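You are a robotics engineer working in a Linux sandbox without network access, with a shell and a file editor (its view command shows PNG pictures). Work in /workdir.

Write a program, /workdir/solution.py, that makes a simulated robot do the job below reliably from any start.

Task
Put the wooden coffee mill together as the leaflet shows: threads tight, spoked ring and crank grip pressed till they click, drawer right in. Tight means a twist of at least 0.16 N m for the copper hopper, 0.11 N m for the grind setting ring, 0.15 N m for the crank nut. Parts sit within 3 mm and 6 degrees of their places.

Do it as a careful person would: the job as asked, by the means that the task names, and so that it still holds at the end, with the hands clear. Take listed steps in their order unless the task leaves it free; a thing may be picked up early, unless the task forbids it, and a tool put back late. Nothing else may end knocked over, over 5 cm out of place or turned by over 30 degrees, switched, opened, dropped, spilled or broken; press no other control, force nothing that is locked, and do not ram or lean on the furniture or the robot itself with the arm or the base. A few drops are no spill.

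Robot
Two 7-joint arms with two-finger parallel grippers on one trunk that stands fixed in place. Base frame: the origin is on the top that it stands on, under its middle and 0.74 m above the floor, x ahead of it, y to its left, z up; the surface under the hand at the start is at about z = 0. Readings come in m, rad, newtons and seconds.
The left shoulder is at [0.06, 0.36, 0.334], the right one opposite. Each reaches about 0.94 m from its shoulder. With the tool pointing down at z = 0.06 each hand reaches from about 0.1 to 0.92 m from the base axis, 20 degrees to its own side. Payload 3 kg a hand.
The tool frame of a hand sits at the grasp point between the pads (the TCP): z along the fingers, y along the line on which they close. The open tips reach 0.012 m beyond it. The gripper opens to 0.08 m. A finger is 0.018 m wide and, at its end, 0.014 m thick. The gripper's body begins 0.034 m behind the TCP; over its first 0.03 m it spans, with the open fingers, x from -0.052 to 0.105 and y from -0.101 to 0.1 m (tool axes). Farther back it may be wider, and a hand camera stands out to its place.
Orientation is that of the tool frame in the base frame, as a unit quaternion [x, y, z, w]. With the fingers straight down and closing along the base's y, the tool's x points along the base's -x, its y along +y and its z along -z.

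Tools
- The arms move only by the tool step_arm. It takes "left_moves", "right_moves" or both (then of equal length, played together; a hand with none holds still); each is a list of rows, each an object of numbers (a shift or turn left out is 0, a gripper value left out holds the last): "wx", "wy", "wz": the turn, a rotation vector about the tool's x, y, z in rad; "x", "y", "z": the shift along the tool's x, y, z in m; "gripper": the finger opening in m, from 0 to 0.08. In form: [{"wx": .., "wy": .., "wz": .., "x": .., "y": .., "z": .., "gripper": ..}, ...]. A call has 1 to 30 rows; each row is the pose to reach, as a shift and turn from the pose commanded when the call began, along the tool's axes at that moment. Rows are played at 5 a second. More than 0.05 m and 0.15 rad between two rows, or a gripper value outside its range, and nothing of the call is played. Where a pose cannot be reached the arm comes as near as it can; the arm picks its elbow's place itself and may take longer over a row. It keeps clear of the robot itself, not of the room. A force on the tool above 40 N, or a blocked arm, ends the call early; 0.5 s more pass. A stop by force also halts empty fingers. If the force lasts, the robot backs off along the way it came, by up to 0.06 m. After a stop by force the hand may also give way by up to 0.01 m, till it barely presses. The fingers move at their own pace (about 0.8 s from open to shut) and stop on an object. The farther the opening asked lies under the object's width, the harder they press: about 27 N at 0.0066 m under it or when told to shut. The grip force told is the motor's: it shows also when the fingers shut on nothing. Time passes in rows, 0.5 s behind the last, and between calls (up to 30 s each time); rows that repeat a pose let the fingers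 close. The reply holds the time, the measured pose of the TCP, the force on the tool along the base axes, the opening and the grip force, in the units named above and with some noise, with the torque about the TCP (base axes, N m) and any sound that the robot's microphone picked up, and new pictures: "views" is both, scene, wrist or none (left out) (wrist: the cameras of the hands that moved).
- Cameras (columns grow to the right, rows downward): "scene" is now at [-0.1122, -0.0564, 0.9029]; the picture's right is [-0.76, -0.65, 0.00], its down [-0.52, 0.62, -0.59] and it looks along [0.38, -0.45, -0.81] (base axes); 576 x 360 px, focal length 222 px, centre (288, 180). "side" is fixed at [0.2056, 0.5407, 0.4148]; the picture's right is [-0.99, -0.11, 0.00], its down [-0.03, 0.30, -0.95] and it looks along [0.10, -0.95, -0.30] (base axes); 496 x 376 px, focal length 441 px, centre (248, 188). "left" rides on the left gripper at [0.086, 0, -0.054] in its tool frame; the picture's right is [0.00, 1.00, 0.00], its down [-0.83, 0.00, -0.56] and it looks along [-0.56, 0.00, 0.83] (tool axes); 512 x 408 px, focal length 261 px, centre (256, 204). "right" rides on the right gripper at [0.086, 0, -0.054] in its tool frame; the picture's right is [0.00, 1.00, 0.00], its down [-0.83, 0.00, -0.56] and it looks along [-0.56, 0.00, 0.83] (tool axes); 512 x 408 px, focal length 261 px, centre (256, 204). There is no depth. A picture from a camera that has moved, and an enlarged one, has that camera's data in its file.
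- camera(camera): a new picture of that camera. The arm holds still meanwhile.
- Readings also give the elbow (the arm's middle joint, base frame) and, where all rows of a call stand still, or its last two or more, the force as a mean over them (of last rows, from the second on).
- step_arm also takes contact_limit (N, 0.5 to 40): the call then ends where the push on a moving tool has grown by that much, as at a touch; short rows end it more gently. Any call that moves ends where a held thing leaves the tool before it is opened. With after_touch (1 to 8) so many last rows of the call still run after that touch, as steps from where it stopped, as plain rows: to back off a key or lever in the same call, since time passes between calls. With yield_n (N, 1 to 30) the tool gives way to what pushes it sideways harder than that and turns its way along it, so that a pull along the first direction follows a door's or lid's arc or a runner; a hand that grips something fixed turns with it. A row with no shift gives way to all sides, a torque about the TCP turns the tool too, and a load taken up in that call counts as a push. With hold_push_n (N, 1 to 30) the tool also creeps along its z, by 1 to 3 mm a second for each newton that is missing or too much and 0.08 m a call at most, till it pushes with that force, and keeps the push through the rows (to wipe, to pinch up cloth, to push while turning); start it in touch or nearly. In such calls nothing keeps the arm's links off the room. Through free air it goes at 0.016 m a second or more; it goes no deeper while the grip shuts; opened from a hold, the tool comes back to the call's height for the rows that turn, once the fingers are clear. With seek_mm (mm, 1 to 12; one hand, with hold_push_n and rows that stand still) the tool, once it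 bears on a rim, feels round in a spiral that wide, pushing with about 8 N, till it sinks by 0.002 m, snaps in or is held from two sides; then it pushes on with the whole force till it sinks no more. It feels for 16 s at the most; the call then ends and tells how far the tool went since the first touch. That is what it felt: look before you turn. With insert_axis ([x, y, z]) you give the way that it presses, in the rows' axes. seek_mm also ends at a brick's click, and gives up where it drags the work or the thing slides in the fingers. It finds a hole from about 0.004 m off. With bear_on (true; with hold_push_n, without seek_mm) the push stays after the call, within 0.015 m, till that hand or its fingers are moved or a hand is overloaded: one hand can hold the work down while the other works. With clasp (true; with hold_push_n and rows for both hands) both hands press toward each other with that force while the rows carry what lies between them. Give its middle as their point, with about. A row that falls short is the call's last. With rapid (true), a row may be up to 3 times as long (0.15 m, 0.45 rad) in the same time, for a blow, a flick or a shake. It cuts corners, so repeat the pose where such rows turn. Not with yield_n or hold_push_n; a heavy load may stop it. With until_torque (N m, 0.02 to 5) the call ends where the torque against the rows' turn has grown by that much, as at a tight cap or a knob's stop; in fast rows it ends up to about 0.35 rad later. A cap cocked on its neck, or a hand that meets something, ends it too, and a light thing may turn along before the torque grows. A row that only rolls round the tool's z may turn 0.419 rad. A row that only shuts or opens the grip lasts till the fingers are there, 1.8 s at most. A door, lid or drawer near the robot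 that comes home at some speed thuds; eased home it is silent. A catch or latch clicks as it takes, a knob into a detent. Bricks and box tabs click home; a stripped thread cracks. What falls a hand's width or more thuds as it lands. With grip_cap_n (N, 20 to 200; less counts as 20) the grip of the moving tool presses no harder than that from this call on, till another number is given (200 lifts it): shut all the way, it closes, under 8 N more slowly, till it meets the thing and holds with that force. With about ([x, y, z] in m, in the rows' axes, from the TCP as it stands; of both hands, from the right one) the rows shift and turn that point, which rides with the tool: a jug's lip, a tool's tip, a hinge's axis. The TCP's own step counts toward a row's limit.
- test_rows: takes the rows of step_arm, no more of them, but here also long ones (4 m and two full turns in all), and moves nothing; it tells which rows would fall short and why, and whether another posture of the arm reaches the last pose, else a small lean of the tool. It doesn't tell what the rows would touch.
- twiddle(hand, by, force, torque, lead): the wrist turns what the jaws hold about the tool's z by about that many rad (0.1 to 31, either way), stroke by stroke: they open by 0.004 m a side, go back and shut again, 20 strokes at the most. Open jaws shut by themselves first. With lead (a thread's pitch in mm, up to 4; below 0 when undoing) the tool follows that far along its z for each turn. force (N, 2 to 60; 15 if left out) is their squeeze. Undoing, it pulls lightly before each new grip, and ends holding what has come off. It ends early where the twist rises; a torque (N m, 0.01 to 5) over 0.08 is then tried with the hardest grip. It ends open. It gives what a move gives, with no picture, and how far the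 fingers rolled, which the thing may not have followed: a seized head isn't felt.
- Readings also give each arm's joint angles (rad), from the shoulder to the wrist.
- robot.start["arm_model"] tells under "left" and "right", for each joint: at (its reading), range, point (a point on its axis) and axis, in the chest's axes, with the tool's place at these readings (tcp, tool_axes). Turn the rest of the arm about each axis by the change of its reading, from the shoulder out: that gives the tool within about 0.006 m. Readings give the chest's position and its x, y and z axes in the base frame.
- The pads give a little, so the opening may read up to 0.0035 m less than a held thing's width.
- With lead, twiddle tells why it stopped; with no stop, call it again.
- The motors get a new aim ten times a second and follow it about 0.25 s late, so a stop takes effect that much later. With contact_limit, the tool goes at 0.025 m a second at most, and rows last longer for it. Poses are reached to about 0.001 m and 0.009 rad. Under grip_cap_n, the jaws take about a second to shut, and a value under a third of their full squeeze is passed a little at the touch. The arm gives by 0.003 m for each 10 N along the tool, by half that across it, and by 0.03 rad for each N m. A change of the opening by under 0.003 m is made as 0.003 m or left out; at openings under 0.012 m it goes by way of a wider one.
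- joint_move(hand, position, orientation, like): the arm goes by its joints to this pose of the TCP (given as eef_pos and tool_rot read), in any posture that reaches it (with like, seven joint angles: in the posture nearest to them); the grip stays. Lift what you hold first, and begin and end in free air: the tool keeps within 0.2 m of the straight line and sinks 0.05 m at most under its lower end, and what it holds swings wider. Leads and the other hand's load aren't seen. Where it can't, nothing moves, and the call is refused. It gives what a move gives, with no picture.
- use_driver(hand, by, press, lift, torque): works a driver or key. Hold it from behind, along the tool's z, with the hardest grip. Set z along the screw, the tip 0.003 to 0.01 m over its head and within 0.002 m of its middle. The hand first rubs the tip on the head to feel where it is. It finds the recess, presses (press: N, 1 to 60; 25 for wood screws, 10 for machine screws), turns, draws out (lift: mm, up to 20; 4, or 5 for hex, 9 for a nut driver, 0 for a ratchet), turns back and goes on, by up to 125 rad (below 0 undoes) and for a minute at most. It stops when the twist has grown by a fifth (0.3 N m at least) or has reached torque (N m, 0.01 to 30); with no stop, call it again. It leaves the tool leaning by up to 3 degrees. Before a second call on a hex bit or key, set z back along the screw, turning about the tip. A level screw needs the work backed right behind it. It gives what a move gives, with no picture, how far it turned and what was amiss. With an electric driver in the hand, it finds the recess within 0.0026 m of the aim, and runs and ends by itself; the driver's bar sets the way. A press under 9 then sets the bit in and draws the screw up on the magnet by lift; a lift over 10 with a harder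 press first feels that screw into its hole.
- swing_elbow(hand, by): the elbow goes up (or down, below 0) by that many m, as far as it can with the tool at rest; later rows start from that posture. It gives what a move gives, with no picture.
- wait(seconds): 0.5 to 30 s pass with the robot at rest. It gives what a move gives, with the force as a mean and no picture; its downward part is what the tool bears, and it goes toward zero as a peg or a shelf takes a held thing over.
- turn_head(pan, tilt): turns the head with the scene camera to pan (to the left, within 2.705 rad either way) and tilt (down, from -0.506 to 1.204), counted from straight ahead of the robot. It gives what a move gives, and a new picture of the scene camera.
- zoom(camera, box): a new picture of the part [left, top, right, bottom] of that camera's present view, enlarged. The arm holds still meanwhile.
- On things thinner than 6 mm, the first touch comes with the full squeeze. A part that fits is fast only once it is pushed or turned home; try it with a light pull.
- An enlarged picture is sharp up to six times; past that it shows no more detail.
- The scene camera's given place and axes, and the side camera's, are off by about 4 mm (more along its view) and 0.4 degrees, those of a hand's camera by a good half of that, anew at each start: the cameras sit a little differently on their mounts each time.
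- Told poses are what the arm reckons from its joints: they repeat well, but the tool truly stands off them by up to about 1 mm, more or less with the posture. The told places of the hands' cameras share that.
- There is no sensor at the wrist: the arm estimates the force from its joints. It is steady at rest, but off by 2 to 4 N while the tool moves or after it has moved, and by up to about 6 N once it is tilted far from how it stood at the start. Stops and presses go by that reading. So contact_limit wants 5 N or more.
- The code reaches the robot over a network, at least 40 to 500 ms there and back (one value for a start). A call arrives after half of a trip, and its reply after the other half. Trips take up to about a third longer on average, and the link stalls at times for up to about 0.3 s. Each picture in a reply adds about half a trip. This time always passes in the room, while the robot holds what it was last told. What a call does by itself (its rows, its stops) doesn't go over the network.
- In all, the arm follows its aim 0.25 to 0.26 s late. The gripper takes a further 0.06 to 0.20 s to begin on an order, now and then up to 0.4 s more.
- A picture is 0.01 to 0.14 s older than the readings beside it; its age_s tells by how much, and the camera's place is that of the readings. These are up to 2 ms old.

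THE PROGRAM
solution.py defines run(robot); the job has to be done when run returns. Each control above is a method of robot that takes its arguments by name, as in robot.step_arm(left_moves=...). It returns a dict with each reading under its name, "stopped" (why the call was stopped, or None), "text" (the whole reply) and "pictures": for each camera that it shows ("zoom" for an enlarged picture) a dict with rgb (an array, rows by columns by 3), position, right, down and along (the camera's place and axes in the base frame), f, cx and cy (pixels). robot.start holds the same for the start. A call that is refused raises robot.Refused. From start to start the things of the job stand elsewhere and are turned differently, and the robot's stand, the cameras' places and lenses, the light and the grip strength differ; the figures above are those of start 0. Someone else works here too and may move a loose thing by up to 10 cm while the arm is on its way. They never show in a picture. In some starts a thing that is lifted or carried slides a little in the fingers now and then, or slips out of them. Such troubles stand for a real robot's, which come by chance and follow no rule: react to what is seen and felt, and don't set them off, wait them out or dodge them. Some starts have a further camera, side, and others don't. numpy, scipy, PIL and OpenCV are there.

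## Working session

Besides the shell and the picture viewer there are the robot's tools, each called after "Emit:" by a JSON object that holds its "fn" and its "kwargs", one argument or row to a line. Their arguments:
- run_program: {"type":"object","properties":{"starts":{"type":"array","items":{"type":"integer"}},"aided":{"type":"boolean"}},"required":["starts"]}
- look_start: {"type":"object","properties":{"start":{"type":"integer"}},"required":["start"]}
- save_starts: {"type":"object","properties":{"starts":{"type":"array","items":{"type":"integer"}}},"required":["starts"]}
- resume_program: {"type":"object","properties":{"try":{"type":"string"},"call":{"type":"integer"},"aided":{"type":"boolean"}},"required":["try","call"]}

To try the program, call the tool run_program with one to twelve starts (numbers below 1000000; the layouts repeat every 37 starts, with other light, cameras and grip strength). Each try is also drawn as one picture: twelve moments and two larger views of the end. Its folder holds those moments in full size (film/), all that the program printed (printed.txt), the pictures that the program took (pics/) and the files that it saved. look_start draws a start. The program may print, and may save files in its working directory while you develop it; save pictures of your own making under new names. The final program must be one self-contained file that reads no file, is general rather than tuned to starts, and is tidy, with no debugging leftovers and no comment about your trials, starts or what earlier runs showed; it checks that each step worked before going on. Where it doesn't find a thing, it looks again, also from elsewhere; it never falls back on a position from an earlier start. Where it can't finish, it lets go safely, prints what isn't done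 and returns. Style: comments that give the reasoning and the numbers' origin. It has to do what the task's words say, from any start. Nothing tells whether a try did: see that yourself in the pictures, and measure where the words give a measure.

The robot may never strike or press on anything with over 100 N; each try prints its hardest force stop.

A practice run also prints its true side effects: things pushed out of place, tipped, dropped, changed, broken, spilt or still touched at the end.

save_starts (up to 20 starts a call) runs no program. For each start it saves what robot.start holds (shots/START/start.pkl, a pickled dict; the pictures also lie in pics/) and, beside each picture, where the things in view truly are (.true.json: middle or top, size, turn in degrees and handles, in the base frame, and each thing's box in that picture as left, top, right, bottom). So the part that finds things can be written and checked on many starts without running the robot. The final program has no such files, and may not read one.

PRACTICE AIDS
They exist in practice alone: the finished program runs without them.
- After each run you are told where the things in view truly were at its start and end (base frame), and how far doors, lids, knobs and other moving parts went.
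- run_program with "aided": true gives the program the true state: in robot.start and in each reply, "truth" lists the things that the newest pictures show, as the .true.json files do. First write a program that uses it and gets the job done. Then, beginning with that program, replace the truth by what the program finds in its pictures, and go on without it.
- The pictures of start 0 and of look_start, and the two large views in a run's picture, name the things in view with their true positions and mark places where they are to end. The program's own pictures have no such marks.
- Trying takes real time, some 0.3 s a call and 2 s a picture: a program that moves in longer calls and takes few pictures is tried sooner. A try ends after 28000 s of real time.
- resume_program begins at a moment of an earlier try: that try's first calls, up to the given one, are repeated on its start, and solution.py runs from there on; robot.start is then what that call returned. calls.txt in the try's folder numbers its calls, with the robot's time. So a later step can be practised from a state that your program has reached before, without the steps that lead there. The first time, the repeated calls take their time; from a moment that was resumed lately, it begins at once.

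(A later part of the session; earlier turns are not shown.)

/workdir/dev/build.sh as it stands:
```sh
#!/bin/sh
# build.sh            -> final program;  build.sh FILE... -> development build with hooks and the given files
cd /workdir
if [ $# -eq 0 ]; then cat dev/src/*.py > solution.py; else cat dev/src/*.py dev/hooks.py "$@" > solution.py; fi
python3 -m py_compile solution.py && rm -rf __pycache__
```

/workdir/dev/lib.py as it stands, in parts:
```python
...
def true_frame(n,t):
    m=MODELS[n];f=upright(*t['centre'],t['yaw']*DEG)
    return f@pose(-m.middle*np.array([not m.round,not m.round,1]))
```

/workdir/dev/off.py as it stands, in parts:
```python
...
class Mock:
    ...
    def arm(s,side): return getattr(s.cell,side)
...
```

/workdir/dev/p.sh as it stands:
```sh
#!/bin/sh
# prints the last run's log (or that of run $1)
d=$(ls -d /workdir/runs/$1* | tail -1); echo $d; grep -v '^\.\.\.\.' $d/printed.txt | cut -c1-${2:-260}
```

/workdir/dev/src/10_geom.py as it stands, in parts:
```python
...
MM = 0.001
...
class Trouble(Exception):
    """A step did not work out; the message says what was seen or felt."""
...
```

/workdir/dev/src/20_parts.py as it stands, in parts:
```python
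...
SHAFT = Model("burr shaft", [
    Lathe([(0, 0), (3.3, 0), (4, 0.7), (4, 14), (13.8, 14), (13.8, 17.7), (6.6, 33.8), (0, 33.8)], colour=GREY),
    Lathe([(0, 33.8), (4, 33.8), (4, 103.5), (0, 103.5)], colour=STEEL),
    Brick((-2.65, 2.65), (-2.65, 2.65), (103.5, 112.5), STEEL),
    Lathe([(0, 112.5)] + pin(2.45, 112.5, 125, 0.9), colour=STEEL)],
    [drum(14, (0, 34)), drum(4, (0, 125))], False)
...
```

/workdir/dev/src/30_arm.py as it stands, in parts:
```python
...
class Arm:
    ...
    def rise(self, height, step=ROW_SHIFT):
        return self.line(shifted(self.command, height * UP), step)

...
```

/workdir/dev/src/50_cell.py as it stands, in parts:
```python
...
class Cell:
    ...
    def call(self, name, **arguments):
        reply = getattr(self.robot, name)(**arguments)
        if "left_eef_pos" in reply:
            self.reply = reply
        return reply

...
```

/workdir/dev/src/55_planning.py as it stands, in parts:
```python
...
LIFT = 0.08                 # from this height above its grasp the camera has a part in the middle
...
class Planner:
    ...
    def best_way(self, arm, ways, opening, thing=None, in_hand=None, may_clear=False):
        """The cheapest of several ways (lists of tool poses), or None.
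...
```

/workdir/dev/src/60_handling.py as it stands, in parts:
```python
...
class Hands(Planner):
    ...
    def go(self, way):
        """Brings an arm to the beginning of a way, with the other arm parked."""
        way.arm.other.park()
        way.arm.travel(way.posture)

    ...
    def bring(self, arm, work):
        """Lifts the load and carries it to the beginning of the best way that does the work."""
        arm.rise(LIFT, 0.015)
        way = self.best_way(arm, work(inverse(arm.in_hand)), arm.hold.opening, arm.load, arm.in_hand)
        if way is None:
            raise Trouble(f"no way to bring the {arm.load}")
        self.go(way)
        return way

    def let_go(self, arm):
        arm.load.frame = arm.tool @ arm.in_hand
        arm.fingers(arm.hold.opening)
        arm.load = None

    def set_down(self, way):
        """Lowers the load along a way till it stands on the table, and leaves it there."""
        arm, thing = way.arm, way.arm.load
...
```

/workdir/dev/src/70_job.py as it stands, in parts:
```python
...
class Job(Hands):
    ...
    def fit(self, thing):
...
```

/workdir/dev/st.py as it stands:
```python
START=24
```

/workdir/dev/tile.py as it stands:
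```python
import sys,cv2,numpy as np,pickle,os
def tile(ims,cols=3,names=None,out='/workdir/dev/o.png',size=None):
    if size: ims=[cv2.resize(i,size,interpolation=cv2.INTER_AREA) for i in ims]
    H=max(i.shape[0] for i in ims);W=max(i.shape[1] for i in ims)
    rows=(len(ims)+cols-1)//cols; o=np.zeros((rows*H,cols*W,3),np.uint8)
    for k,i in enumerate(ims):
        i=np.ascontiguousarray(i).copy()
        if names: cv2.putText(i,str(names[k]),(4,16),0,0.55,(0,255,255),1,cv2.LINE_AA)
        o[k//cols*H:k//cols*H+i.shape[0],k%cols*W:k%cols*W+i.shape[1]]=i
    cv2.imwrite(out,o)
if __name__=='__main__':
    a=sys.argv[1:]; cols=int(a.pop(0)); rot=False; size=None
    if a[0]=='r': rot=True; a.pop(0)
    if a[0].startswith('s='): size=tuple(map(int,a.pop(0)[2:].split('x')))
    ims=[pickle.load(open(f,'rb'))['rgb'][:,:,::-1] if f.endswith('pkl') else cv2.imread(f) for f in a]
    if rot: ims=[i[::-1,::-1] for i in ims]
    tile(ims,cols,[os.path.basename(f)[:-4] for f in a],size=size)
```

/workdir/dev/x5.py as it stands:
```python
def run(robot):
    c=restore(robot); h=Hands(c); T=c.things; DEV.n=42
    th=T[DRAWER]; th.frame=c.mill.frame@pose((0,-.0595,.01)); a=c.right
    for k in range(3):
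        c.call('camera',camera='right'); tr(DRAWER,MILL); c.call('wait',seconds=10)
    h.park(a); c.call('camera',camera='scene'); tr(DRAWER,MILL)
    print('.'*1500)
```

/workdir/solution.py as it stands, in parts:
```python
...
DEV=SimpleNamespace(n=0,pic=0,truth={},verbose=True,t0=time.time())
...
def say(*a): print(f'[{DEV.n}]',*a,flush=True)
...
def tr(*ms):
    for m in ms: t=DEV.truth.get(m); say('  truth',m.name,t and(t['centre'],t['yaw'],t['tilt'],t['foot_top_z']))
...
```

Emit:
{"fn": "run_program", "kwargs": {
  "starts": [24],
  "aided": true
}}

```text
start 24: the program ran to its end; ended at 178 s after 89 calls; force stops 0; side effects: none; picture: runs/020_start24/film.png
truly, at the start (base frame, m): wooden coffee mill middle [0.408, -0.133, 0.04], turned -89.0 degrees; grounds drawer middle [0.359, -0.439, 0.022], turned 71.0 degrees; ring burr middle [0.186, -0.191, 0.01], turned -43.0 degrees; burr shaft middle [0.437, -0.256, 0.066], turned -99.0 degrees; bronze bush middle [0.336, -0.262, 0.012], turned -137.0 degrees; crank spacer middle [0.352, -0.284, 0.004], turned 89.0 degrees; mill crank middle [0.177, -0.123, 0.012], turned -14.0 degrees; copper hopper middle [0.246, -0.03, 0.028], turned 104.0 degrees; spoked bearing ring middle [0.37, 0.124, 0.01], turned -90.0 degrees; grind setting ring middle [0.403, -0.02, 0.01], turned 113.0 degrees; crank nut middle [0.213, 0.114, 0.009], turned -134.0 degrees; crank grip middle [0.288, 0.066, 0.014], turned -67.0 degrees; leaflet middle [0.605, -0.146, 0.133], turned -92.0 degrees; shaft holder middle [0.431, -0.291, 0.014], turned -99.0 degrees; mesh filter middle [0.44, 0.25, 0.032], turned -90.0 degrees; leaflet middle [0.624, 0.435, 0.133], turned -90.0 degrees
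truly, at the end (base frame, m): wooden coffee mill middle [0.409, -0.133, 0.04], turned -89.0 degrees; grounds drawer middle [0.388, -0.134, 0.032], turned -89.0 degrees; ring burr middle [0.409, -0.133, 0.08], turned -32.0 degrees; burr shaft middle [0.437, -0.256, 0.066], turned -101.0 degrees; bronze bush middle [0.336, -0.262, 0.012], turned -137.0 degrees; crank spacer middle [0.352, -0.284, 0.004], turned 89.0 degrees; mill crank middle [0.177, -0.123, 0.012], turned -14.0 degrees; copper hopper middle [0.246, -0.03, 0.028], turned 104.0 degrees; spoked bearing ring middle [0.37, 0.124, 0.01], turned -90.0 degrees; grind setting ring middle [0.403, -0.02, 0.01], turned 113.0 degrees; crank nut middle [0.213, 0.114, 0.009], turned -134.0 degrees; crank grip middle [0.288, 0.066, 0.014], turned -67.0 degrees; leaflet middle [0.605, -0.146, 0.133], turned -92.0 degrees; shaft holder middle [0.431, -0.291, 0.014], turned -99.0 degrees; mesh filter middle [0.44, 0.25, 0.032], turned -90.0 degrees; teal dripper middle [0.31, 0.239, 0.033], turned -90.0 degrees
ng burr foot [-1.04  0.49 70.27]
[71]   fit014 mill body 3 at [ 409.97 -133.7    -0.34] yaw -89.1 tilt 0.0 share 0.73
[71]   truth ring burr ([0.409, -0.133, 0.08], -32.0, 0, [0.07, 0.09])
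[71]   truth mill body ([0.409, -0.133, 0.04], -89.0, 0, [0.0, 0.08])
[71] saved ring_burr
[71] ===== burr shaft
[71] plan burr shaft right cost 1.8+1.4 w8 pitch 0 in way [] uses [('r', 1.4)] 0.2s
[72] REFUSED joint_move it found no way there; nothing moved
[77]   fit015 burr shaft 2 at [ 437.62 -255.45    2.53] yaw -99.7 tilt 0.0 share 0.81
[81] step_arm r {} [ 436.9 -255.8  163.9] F [1.4, -1.1, 0.6] T [0.0, 0.04, -0.02] w 0.0 | stopped in row 5 (right hand): the held thing left the tool; the commanded pose is now the measured one
[81]      foot [122.3   25.03  68.27] F [ 1.4 -1.1  0.6]
[84]   fit016 burr shaft 1 at [ 406.31 -133.25  101.27] yaw -89.1 tilt 0.2 share 0.30
Traceback (most recent call last):
  File "solution.py", line 1764, in run
    j.fit(c.things[m]); tr(m,MILL); save_state(c,m.name.replace(' ','_'))
    ~~~~~^^^^^^^^^^^^^
  File "solution.py", line 1615, in fit
    arm = self.lower_on(thing, 0.070, 0)
  File "solution.py", line 1746, in lower_on
    arm=_lo(s,th,*a,**k); say('rests',th,'foot',s.foot(arm)*1e3); return arm
  File "solution.py", line 1554, in lower_on
    self.see_load(arm)
    ~~~~~~~~~~~~~^^^^^
  File "solution.py", line 1692, in see_load
    b=arm.in_hand; r=_see(self,arm,*a,**k); d=arm.in_hand@inverse(b); say('  in hand moved',d[:3,3]*1e3,rotvec_of(d[:3,:3])/DEG,'origin',arm.in_hand[:3,3]*1e3); return r
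                     ~~~~^^^^^^^^^^^^^^^^^
  File "solution.py", line 1334, in see_load
    raise Trouble(f"the {arm.load} does not sit in the fingers as it was taken")
<run_path>.Trouble: the burr shaft does not sit in the fingers as it was taken
............................................................................................................................................................................................................................................................................................................................................................................................................................................................................................................................................................................................................................................................................................................................
```

```bash
cd /workdir; dev/p.sh "" 330 | grep -v -E "saved|truth mill|fit0.*mill body|stopped in row.*touch$"
```

```text
/workdir/runs/020_start24
[0] REFUSED joint_move it found no way there; nothing moved
[8] calibrated left [-0.52 -1.23 -3.16] [-1.11 -2.23 -1.38] mill [ 408.84 -133.77   -0.16] -89.15820678329015
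[9] REFUSED joint_move it found no way there; nothing moved
[17] calibrated right [-0.72  0.2  -1.87] [-1.31 -1.05 -0.38] mill [ 407.89 -132.43   -0.34] -89.03822508332784
[17] ===== drawer
[17] plan drawer right cost 5.7+2.4 w4 pitch 15 in way [] uses [('l', 1.1), ('l', 1.2), ('l', 1.6)] 2.5s
[21]   fit007 drawer 1 at [ 357.98 -438.14   -0.89] yaw 71.1 tilt 0.0 share 0.82
[29] REFUSED joint_move it found no way there; nothing moved
[33]   fit008 drawer 1 at [ 289.7  -133.92   31.49] yaw -89.0 tilt 0.3 share 0.89
[33]   in hand moved [-2.29  0.52 -0.63] [ 0.23 -0.06  0.03] origin [  7.7  -34.76  34.29]
[40] REFUSED joint_move it found no way there; nothing moved
[51]   truth drawer ([0.388, -0.134, 0.032], -89.0, 0, [0.01, 0.054])
[51] ===== ring burr
[51] plan ring burr left cost 2.6+1.4 w42 pitch 0 in way [] uses [('r', 1.3), ('l', 1.4)] 0.5s
[54]   fit011 ring burr 1 at [ 186.87 -191.6     0.54] yaw -43.0 tilt 0.0 share 0.96
[61]   fit012 ring burr 1 at [ 409.25 -136.26   92.04] yaw -29.0 tilt 0.1 share 0.94
[61]   in hand moved [-1.24 -0.64  0.03] [-0.06  0.03  0.01] origin [-0.7  -0.62 22.89]
[64]      foot [-0.19 -0.19 79.17] F [-1.1  2.6  2.8]
[65]      foot [-0.98  0.22 78.27] F [-2.   1.5  2.6]
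[66]      foot [-1.08  0.13 78.17] F [-1.1  1.9  1.6]
[67] step_arm l {'hold_push_n': 8, 'seek_mm': 3, 'insert_axis': [-0.0008, 0.0025, 1.0]} [ 409.3 -132.9   93.1] F [-0.5, 0.2, 2.5] T [0.0, 0.03, 0.16] w 40.9 | the left tool went since the first touch: [0.0, 0.0006, -0.0079] / stopped in row 2 (left hand): it sank and bears again, or is held from two sides; the commanded pose is 
[67]      foot [-1.48  0.27 70.27] F [-0.5  0.2  2.5]
[68] rests ring burr foot [-1.04  0.49 70.27]
[71]   truth ring burr ([0.409, -0.133, 0.08], -32.0, 0, [0.07, 0.09])
[71] ===== burr shaft
[71] plan burr shaft right cost 1.8+1.4 w8 pitch 0 in way [] uses [('r', 1.4)] 0.2s
[72] REFUSED joint_move it found no way there; nothing moved
[77]   fit015 burr shaft 2 at [ 437.62 -255.45    2.53] yaw -99.7 tilt 0.0 share 0.81
[81] step_arm r {} [ 436.9 -255.8  163.9] F [1.4, -1.1, 0.6] T [0.0, 0.04, -0.02] w 0.0 | stopped in row 5 (right hand): the held thing left the tool; the commanded pose is now the measured one
[81]      foot [122.3   25.03  68.27] F [ 1.4 -1.1  0.6]
[84]   fit016 burr shaft 1 at [ 406.31 -133.25  101.27] yaw -89.1 tilt 0.2 share 0.30
Traceback (most recent call last):
  File "solution.py", line 1764, in run
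    j.fit(c.things[m]); tr(m,MILL); save_state(c,m.name.replace(' ','_'))
    ~~~~~^^^^^^^^^^^^^
  File "solution.py", line 1615, in fit
    arm = self.lower_on(thing, 0.070, 0)
  File "solution.py", line 1746, in lower_on
    arm=_lo(s,th,*a,**k); say('rests',th,'foot',s.foot(arm)*1e3); return arm
  File "solution.py", line 1554, in lower_on
    self.see_load(arm)
    ~~~~~~~~~~~~~^^^^^
  File "solution.py", line 1692, in see_load
    b=arm.in_hand; r=_see(self,arm,*a,**k); d=arm.in_hand@inverse(b); say('  in hand moved',d[:3,3]*1e3,rotvec_of(d[:3,:3])/DEG,'origin',arm.in_hand[:3,3]*1e3); return r
                     ~~~~^^^^^^^^^^^^^^^^^
  File "solution.py", line 1334, in see_load
    raise Trouble(f"the {arm.load} does not sit in the fingers as it was taken")
<run_path>.Trouble: the burr shaft does not sit in the fingers as it was taken
```

```bash
cd /workdir && grep RESULT dev/f0.txt dev/f1.txt | cut -c1-150; python3 - <<'E'
p='/workdir/dev/src/60_handling.py'
s=open(p).read()
s=s.replace('''        arm.rise(LIFT, 0.015)
        way = self.best_way(arm, work''','''        arm.rise(LIFT, 0.015)
        self.check_grip(arm)
        way = self.best_way(arm, work''')
s=s.replace('''        self.go(way)
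        return way

    def let_go''','''        self.go(way)
        self.check_grip(arm)
        return way

    def check_grip(self, arm):
        if arm.width < min(arm.hold.width - 4 * MM, arm.hold.width / 2):
            thing, arm.load = arm.load, None
            raise Trouble(f"the {thing} slipped out of the fingers")

    def let_go''')
open(p,'w').write(s)
p='/workdir/dev/x7.py'
s=open(p).read()
s=s.replace("            j.fit(c.things[m]); tr","""            for k in range(3):
                try: j.fit(c.things[m]); break
                except Trouble as e:
                    say('TROUBLE',e); c.call('camera',camera='left'); c.call('camera',camera='right'); tr(m)
                    if any(a.load for a in c.arms) or k==2: raise
                    if m is not SHAFT: c.things[m].frame=true_frame(m,DEV.truth[m])
            tr""")
open(p,'w').write(s)
E
dev/build.sh dev/st.py dev/x7.py
```

```text
dev/f0.txt:RESULT 0 FAIL Trouble('no hand can take the bronze bush to its place') 43s
dev/f0.txt:RESULT 1 ok 55s 331 calls
dev/f0.txt:RESULT 2 FAIL Trouble('no hand can take the crank grip to its place') 30s
dev/f0.txt:RESULT 3 ok 44s 298 calls
dev/f0.txt:RESULT 4 FAIL Trouble('no hand can take the crank grip to its place') 37s
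dev/f1.txt:RESULT 19 FAIL Trouble('no hand can take the crank spacer to its place') 40s
dev/f1.txt:RESULT 20 FAIL Trouble('no hand can take the drawer to its place') 15s
dev/f1.txt:RESULT 21 FAIL Trouble('no hand can take the crank grip to its place') 32s
dev/f1.txt:RESULT 22 ok 38s 306 calls
dev/f1.txt:RESULT 23 FAIL Trouble('no hand can take the crank nut to its place') 43s
dev/f1.txt:RESULT 24 ok 31s 282 calls
```

Emit:
{"fn": "run_program", "kwargs": {
  "starts": [24],
  "aided": true
}}

```text
start 24: the program ran to its end; ended at 140 s after 66 calls; force stops 0; side effects: none; picture: runs/021_start24/film.png
truly, at the start (base frame, m): wooden coffee mill middle [0.408, -0.133, 0.04], turned -89.0 degrees; grounds drawer middle [0.359, -0.439, 0.022], turned 71.0 degrees; ring burr middle [0.186, -0.191, 0.01], turned -43.0 degrees; burr shaft middle [0.437, -0.256, 0.066], turned -99.0 degrees; bronze bush middle [0.336, -0.262, 0.012], turned -137.0 degrees; crank spacer middle [0.352, -0.284, 0.004], turned 89.0 degrees; mill crank middle [0.177, -0.123, 0.012], turned -14.0 degrees; copper hopper middle [0.246, -0.03, 0.028], turned 104.0 degrees; spoked bearing ring middle [0.37, 0.124, 0.01], turned -90.0 degrees; grind setting ring middle [0.403, -0.02, 0.01], turned 113.0 degrees; crank nut middle [0.213, 0.114, 0.009], turned -134.0 degrees; crank grip middle [0.288, 0.066, 0.014], turned -67.0 degrees; leaflet middle [0.605, -0.146, 0.133], turned -92.0 degrees; shaft holder middle [0.431, -0.291, 0.014], turned -99.0 degrees; mesh filter middle [0.44, 0.25, 0.032], turned -90.0 degrees; leaflet middle [0.624, 0.435, 0.133], turned -90.0 degrees
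truly, at the end (base frame, m): wooden coffee mill middle [0.42, -0.133, 0.04], turned -92.0 degrees; grounds drawer middle [0.393, -0.132, 0.032], turned -91.0 degrees; ring burr middle [0.273, -0.193, 0.01], turned -36.0 degrees; burr shaft middle [0.437, -0.256, 0.066], turned -99.0 degrees; bronze bush middle [0.336, -0.262, 0.012], turned -137.0 degrees; crank spacer middle [0.352, -0.284, 0.004], turned 89.0 degrees; mill crank middle [0.177, -0.123, 0.012], turned -14.0 degrees; copper hopper middle [0.246, -0.03, 0.028], turned 104.0 degrees; spoked bearing ring middle [0.37, 0.124, 0.01], turned -90.0 degrees; grind setting ring middle [0.403, -0.02, 0.01], turned 113.0 degrees; crank nut middle [0.213, 0.114, 0.009], turned -134.0 degrees; crank grip middle [0.288, 0.066, 0.014], turned -67.0 degrees; shaft holder middle [0.431, -0.291, 0.014], turned -99.0 degrees; leaflet middle [0.605, -0.146, 0.133], turned -92.0 degrees; teal dripper middle [0.31, 0.239, 0.033], turned -90.0 degrees
4.82  34.82]
[36]   fit009 mill body 1 at [ 408.64 -131.81   -0.56] yaw -89.0 tilt 0.0 share 0.90
[42] REFUSED joint_move it found no way there; nothing moved
[52]   fit010 mill body 2 at [ 406.56 -137.46   -0.55] yaw -92.3 tilt 0.0 share 0.63
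[52]   truth drawer ([0.393, -0.132, 0.032], -91.0, 0, [0.01, 0.054])
[52]   truth mill body ([0.42, -0.133, 0.04], -92.0, 0, [0.0, 0.08])
[52] saved drawer
[52] ===== ring burr
[52] plan ring burr left cost 2.7+1.5 w42 pitch 0 in way [] uses [('r', 1.2), ('l', 1.5)] 0.9s
[55]   fit011 ring burr 1 at [ 186.95 -191.82    0.35] yaw -43.0 tilt 0.0 share 0.96
[60] joint_move l {} [ 295.7 -182.7  113.5] F [0.3, 1.0, -0.3] T [-0.13, 0.16, -0.2] w 0.0 | stopped (left hand): the held thing left the tool; the commanded pose is now the measured one
[60] TROUBLE the left arm was stopped on its way
[62]   truth ring burr ([0.273, -0.193, 0.01], -36.0, 0, [0.0, 0.02])
Traceback (most recent call last):
  File "solution.py", line 1772, in run
    try: j.fit(c.things[m]); break
         ~~~~~^^^^^^^^^^^^^
  File "solution.py", line 1620, in fit
    arm = self.lower_on(thing, 0.080, 0)
  File "solution.py", line 1753, in lower_on
    arm=_lo(s,th,*a,**k); say('rests',th,'foot',s.foot(arm)*1e3); return arm
  File "solution.py", line 1558, in lower_on
    way = self.fetch(thing, options, work)
  File "solution.py", line 1427, in fetch
    return self.bring(grasp.arm, work)
           ~~~~~~~~~~^^^^^^^^^^^^^^^^^
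  File "solution.py", line 1371, in bring
    self.go(way)
    ~~~~~~~^^^^^
  File "solution.py", line 1287, in go
    way.arm.travel(way.posture)
    ~~~~~~~~~~~~~~^^^^^^^^^^^^^
  File "solution.py", line 723, in travel
    raise Trouble(f"the {self.side} arm was stopped on its way")
<run_path>.Trouble: the left arm was stopped on its way
............................................................................................................................................................................................................................................................................................................................................................................................................................................................................................................................................................................................................................................................................................................................
```

```bash
cd /workdir; dev/p.sh "" 360 | grep -v -E "saved|truth mill|fit0|REFUSED|stopped in row.*touch$" | sed -n '/= burr shaft/,$p'
```

```text
(no output)
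```

```bash
cd /workdir && dev/p.sh "" 260 | sed -n '/= drawer/,/= ring/p'; sed -n 30,53p runs/021*/calls.txt | tr '\n' ';'; python3 dev/tile.py 3 runs/021*/fit00[89]*.jpg runs/021*/fit010*.jpg; dev/p.sh 020 260 | sed -n '/= drawer/,/= ring/p'
```

```text
[17] ===== drawer
[17] plan drawer right cost 5.9+2.7 w4 pitch 15 in way [] uses [('l', 1.2), ('l', 1.2), ('l', 1.5)] 3.2s
[22]   fit007 drawer 1 at [ 358.68 -438.11   -0.34] yaw 71.0 tilt 0.0 share 0.79
[24] step_arm r {'contact_limit': 7.0} [ 387.8 -410.8   37.2] F [-0.5, 0.7, 0.0] T [-0.06, -0.13, 0.02] w 17.8 | stopped in row 6 (right hand): touch
[25] step_arm r {'contact_limit': 7.0} [ 387.7 -411.1   32.3] F [0.7, 1.3, 0.5] T [-0.15, 0.07, 0.07] w 17.8 | stopped in row 5 (right hand): touch
[31] REFUSED joint_move it found no way there; nothing moved
[35]   fit008 drawer 1 at [ 290.29 -133.3    30.9 ] yaw -89.4 tilt 0.3 share 0.91
[35]   in hand moved [-2.1   0.3   0.05] [0.06 0.12 0.34] origin [  7.94 -34.82  34.82]
[36]   fit009 mill body 1 at [ 408.64 -131.81   -0.56] yaw -89.0 tilt 0.0 share 0.90
[42] REFUSED joint_move it found no way there; nothing moved
[52]   fit010 mill body 2 at [ 406.56 -137.46   -0.55] yaw -92.3 tilt 0.0 share 0.63
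[52]   truth drawer ([0.393, -0.132, 0.032], -91.0, 0, [0.01, 0.054])
[52]   truth mill body ([0.42, -0.133, 0.04], -92.0, 0, [0.0, 0.08])
[52] saved drawer
[52] ===== ring burr
30 78.5 s joint_move;31 81.5 s joint_move;32 83.9 s joint_move;33 85.2 s joint_move;34 86.5 s step_arm;35 86.8 s zoom;36 87.5 s zoom;37 89.5 s step_arm;38 90.5 s step_arm;39 93.7 s step_arm;40 95.0 s step_arm;41 96.4 s step_arm;42 99.4 s joint_move;43 101.6 s joint_move;44 103.6 s joint_move;45 106.5 s joint_move;46 108.5 s joint_move;47 110.2 s step_arm;48 114.1 s step_arm;49 118.2 s step_arm;50 119.6 s step_arm;51 121.3 s step_arm;52 121.6 s zoom;53 126.5 s joint_move;[17] ===== drawer
[17] plan drawer right cost 5.7+2.4 w4 pitch 15 in way [] uses [('l', 1.1), ('l', 1.2), ('l', 1.6)] 2.5s
[21]   fit007 drawer 1 at [ 357.98 -438.14   -0.89] yaw 71.1 tilt 0.0 share 0.82
[23] step_arm r {'contact_limit': 7.0} [ 387.1 -410.8   32. ] F [1.2, -1.4, -0.8] T [0.13, 0.1, -0.05] w 17.8 | stopped in row 6 (right hand): touch
[29] REFUSED joint_move it found no way there; nothing moved
[33]   fit008 drawer 1 at [ 289.7  -133.92   31.49] yaw -89.0 tilt 0.3 share 0.89
[33]   in hand moved [-2.29  0.52 -0.63] [ 0.23 -0.06  0.03] origin [  7.7  -34.76  34.29]
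[34]   fit009 mill body 1 at [ 408.44 -132.28   -0.6 ] yaw -89.1 tilt 0.0 share 0.90
[40] REFUSED joint_move it found no way there; nothing moved
[47] step_arm l {'contact_limit': 7.0} [ 319.6 -133.8   36.8] F [-0.2, 0.3, 0.4] T [-0.1, 0.04, 0.01] w 0.0 | stopped in row 12 (left hand): touch
[48] step_arm l {'contact_limit': 7.0} [ 320.  -134.2   37.7] F [-1.8, 0.7, -0.7] T [-0.21, 0.13, -0.03] w 0.0 | stopped in row 4 (left hand): touch
[51]   fit010 mill body 2 at [ 409.95 -134.52   -0.17] yaw -89.0 tilt 0.0 share 0.78
[51]   truth drawer ([0.388, -0.134, 0.032], -89.0, 0, [0.01, 0.054])
[51]   truth mill body ([0.409, -0.133, 0.04], -89.0, 0, [0.0, 0.08])
[51] saved drawer
[51] ===== ring burr
```

View /workdir/dev/o.png

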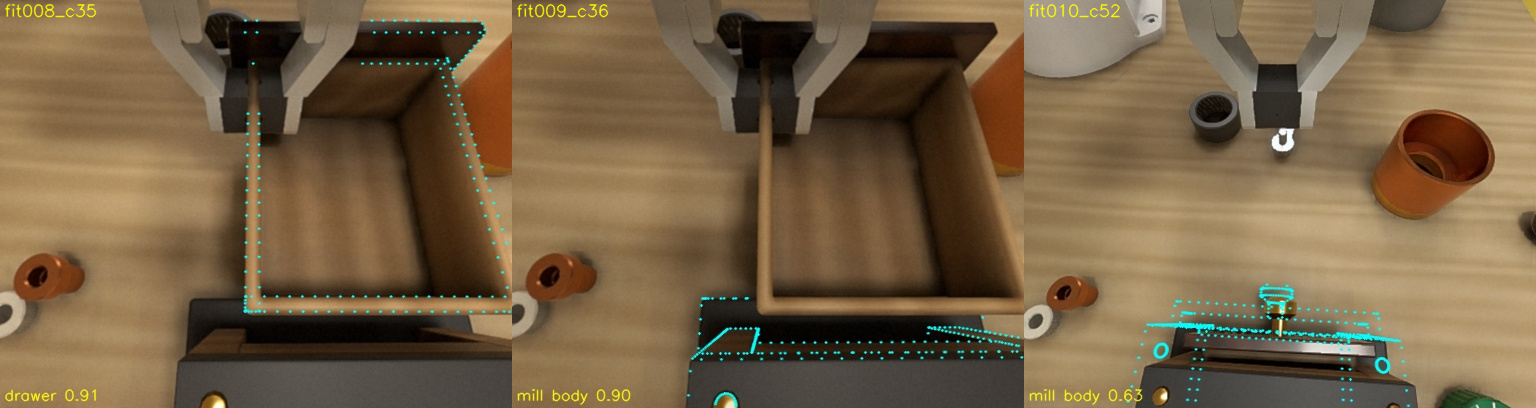

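```bash
cd /workdir; ls; wc -l dev/src/*.py dev/*.py; grep RESULT dev/f0.txt dev/f1.txt | cut -c1-200
```

```text
dev
pics
runs
shots
solution.py
start0
stats.py
stats.txt
stats2.py
   143 dev/src/10_geom.py
   130 dev/src/15_solids.py
   134 dev/src/20_parts.py
   351 dev/src/30_arm.py
   172 dev/src/40_vision.py
   153 dev/src/50_cell.py
   166 dev/src/55_planning.py
   181 dev/src/60_handling.py
   214 dev/src/70_job.py
    27 dev/feas.py
   104 dev/hooks.py
    22 dev/kin0.py
    24 dev/layouts.py
    19 dev/lib.py
    50 dev/meas.py
     9 dev/mkstate.py
     9 dev/mont.py
    30 dev/off.py
    18 dev/ortho.py
     1 dev/st.py
     1 dev/state.py
     8 dev/t.py
    47 dev/t2.py
    14 dev/t3.py
    17 dev/tile.py
    10 dev/truth.py
    18 dev/x1.py
    35 dev/x2.py
    20 dev/x3.py
    21 dev/x4.py
     7 dev/x5.py
    52 dev/x6.py
    31 dev/x7.py
    68 dev/x_cell.py
    37 dev/x_kin.py
    66 dev/x_lib.py
  2409 total
dev/f0.txt:RESULT 0 FAIL Trouble('no hand can take the bronze bush to its place') 43s
dev/f0.txt:RESULT 1 ok 55s 331 calls
dev/f0.txt:RESULT 2 FAIL Trouble('no hand can take the crank grip to its place') 30s
dev/f0.txt:RESULT 3 ok 44s 298 calls
dev/f0.txt:RESULT 4 FAIL Trouble('no hand can take the crank grip to its place') 37s
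dev/f0.txt:RESULT 5 FAIL Trouble('no hand can take the crank grip to its place') 46s
dev/f0.txt:RESULT 6 ok 50s 289 calls
dev/f0.txt:RESULT 7 FAIL Trouble('no hand can take the crank grip to its place') 38s
dev/f0.txt:RESULT 8 FAIL Trouble('no hand can take the crank grip to its place') 36s
dev/f0.txt:RESULT 9 FAIL Trouble('no hand can take the crank grip to its place') 43s
dev/f1.txt:RESULT 19 FAIL Trouble('no hand can take the crank spacer to its place') 40s
dev/f1.txt:RESULT 20 FAIL Trouble('no hand can take the drawer to its place') 15s
dev/f1.txt:RESULT 21 FAIL Trouble('no hand can take the crank grip to its place') 32s
dev/f1.txt:RESULT 22 ok 38s 306 calls
dev/f1.txt:RESULT 23 FAIL Trouble('no hand can take the crank nut to its place') 43s
dev/f1.txt:RESULT 24 ok 31s 282 calls
dev/f1.txt:RESULT 25 ok 40s 296 calls
dev/f1.txt:RESULT 26 FAIL Trouble('no hand can take the crank grip to its place') 53s
dev/f1.txt:RESULT 27 FAIL Trouble('no hand can take the drawer to its place') 2s
dev/f1.txt:RESULT 28 FAIL Trouble('no hand can take the crank nut to its place') 39s
dev/f1.txt:RESULT 29 ok 51s 303 calls
```

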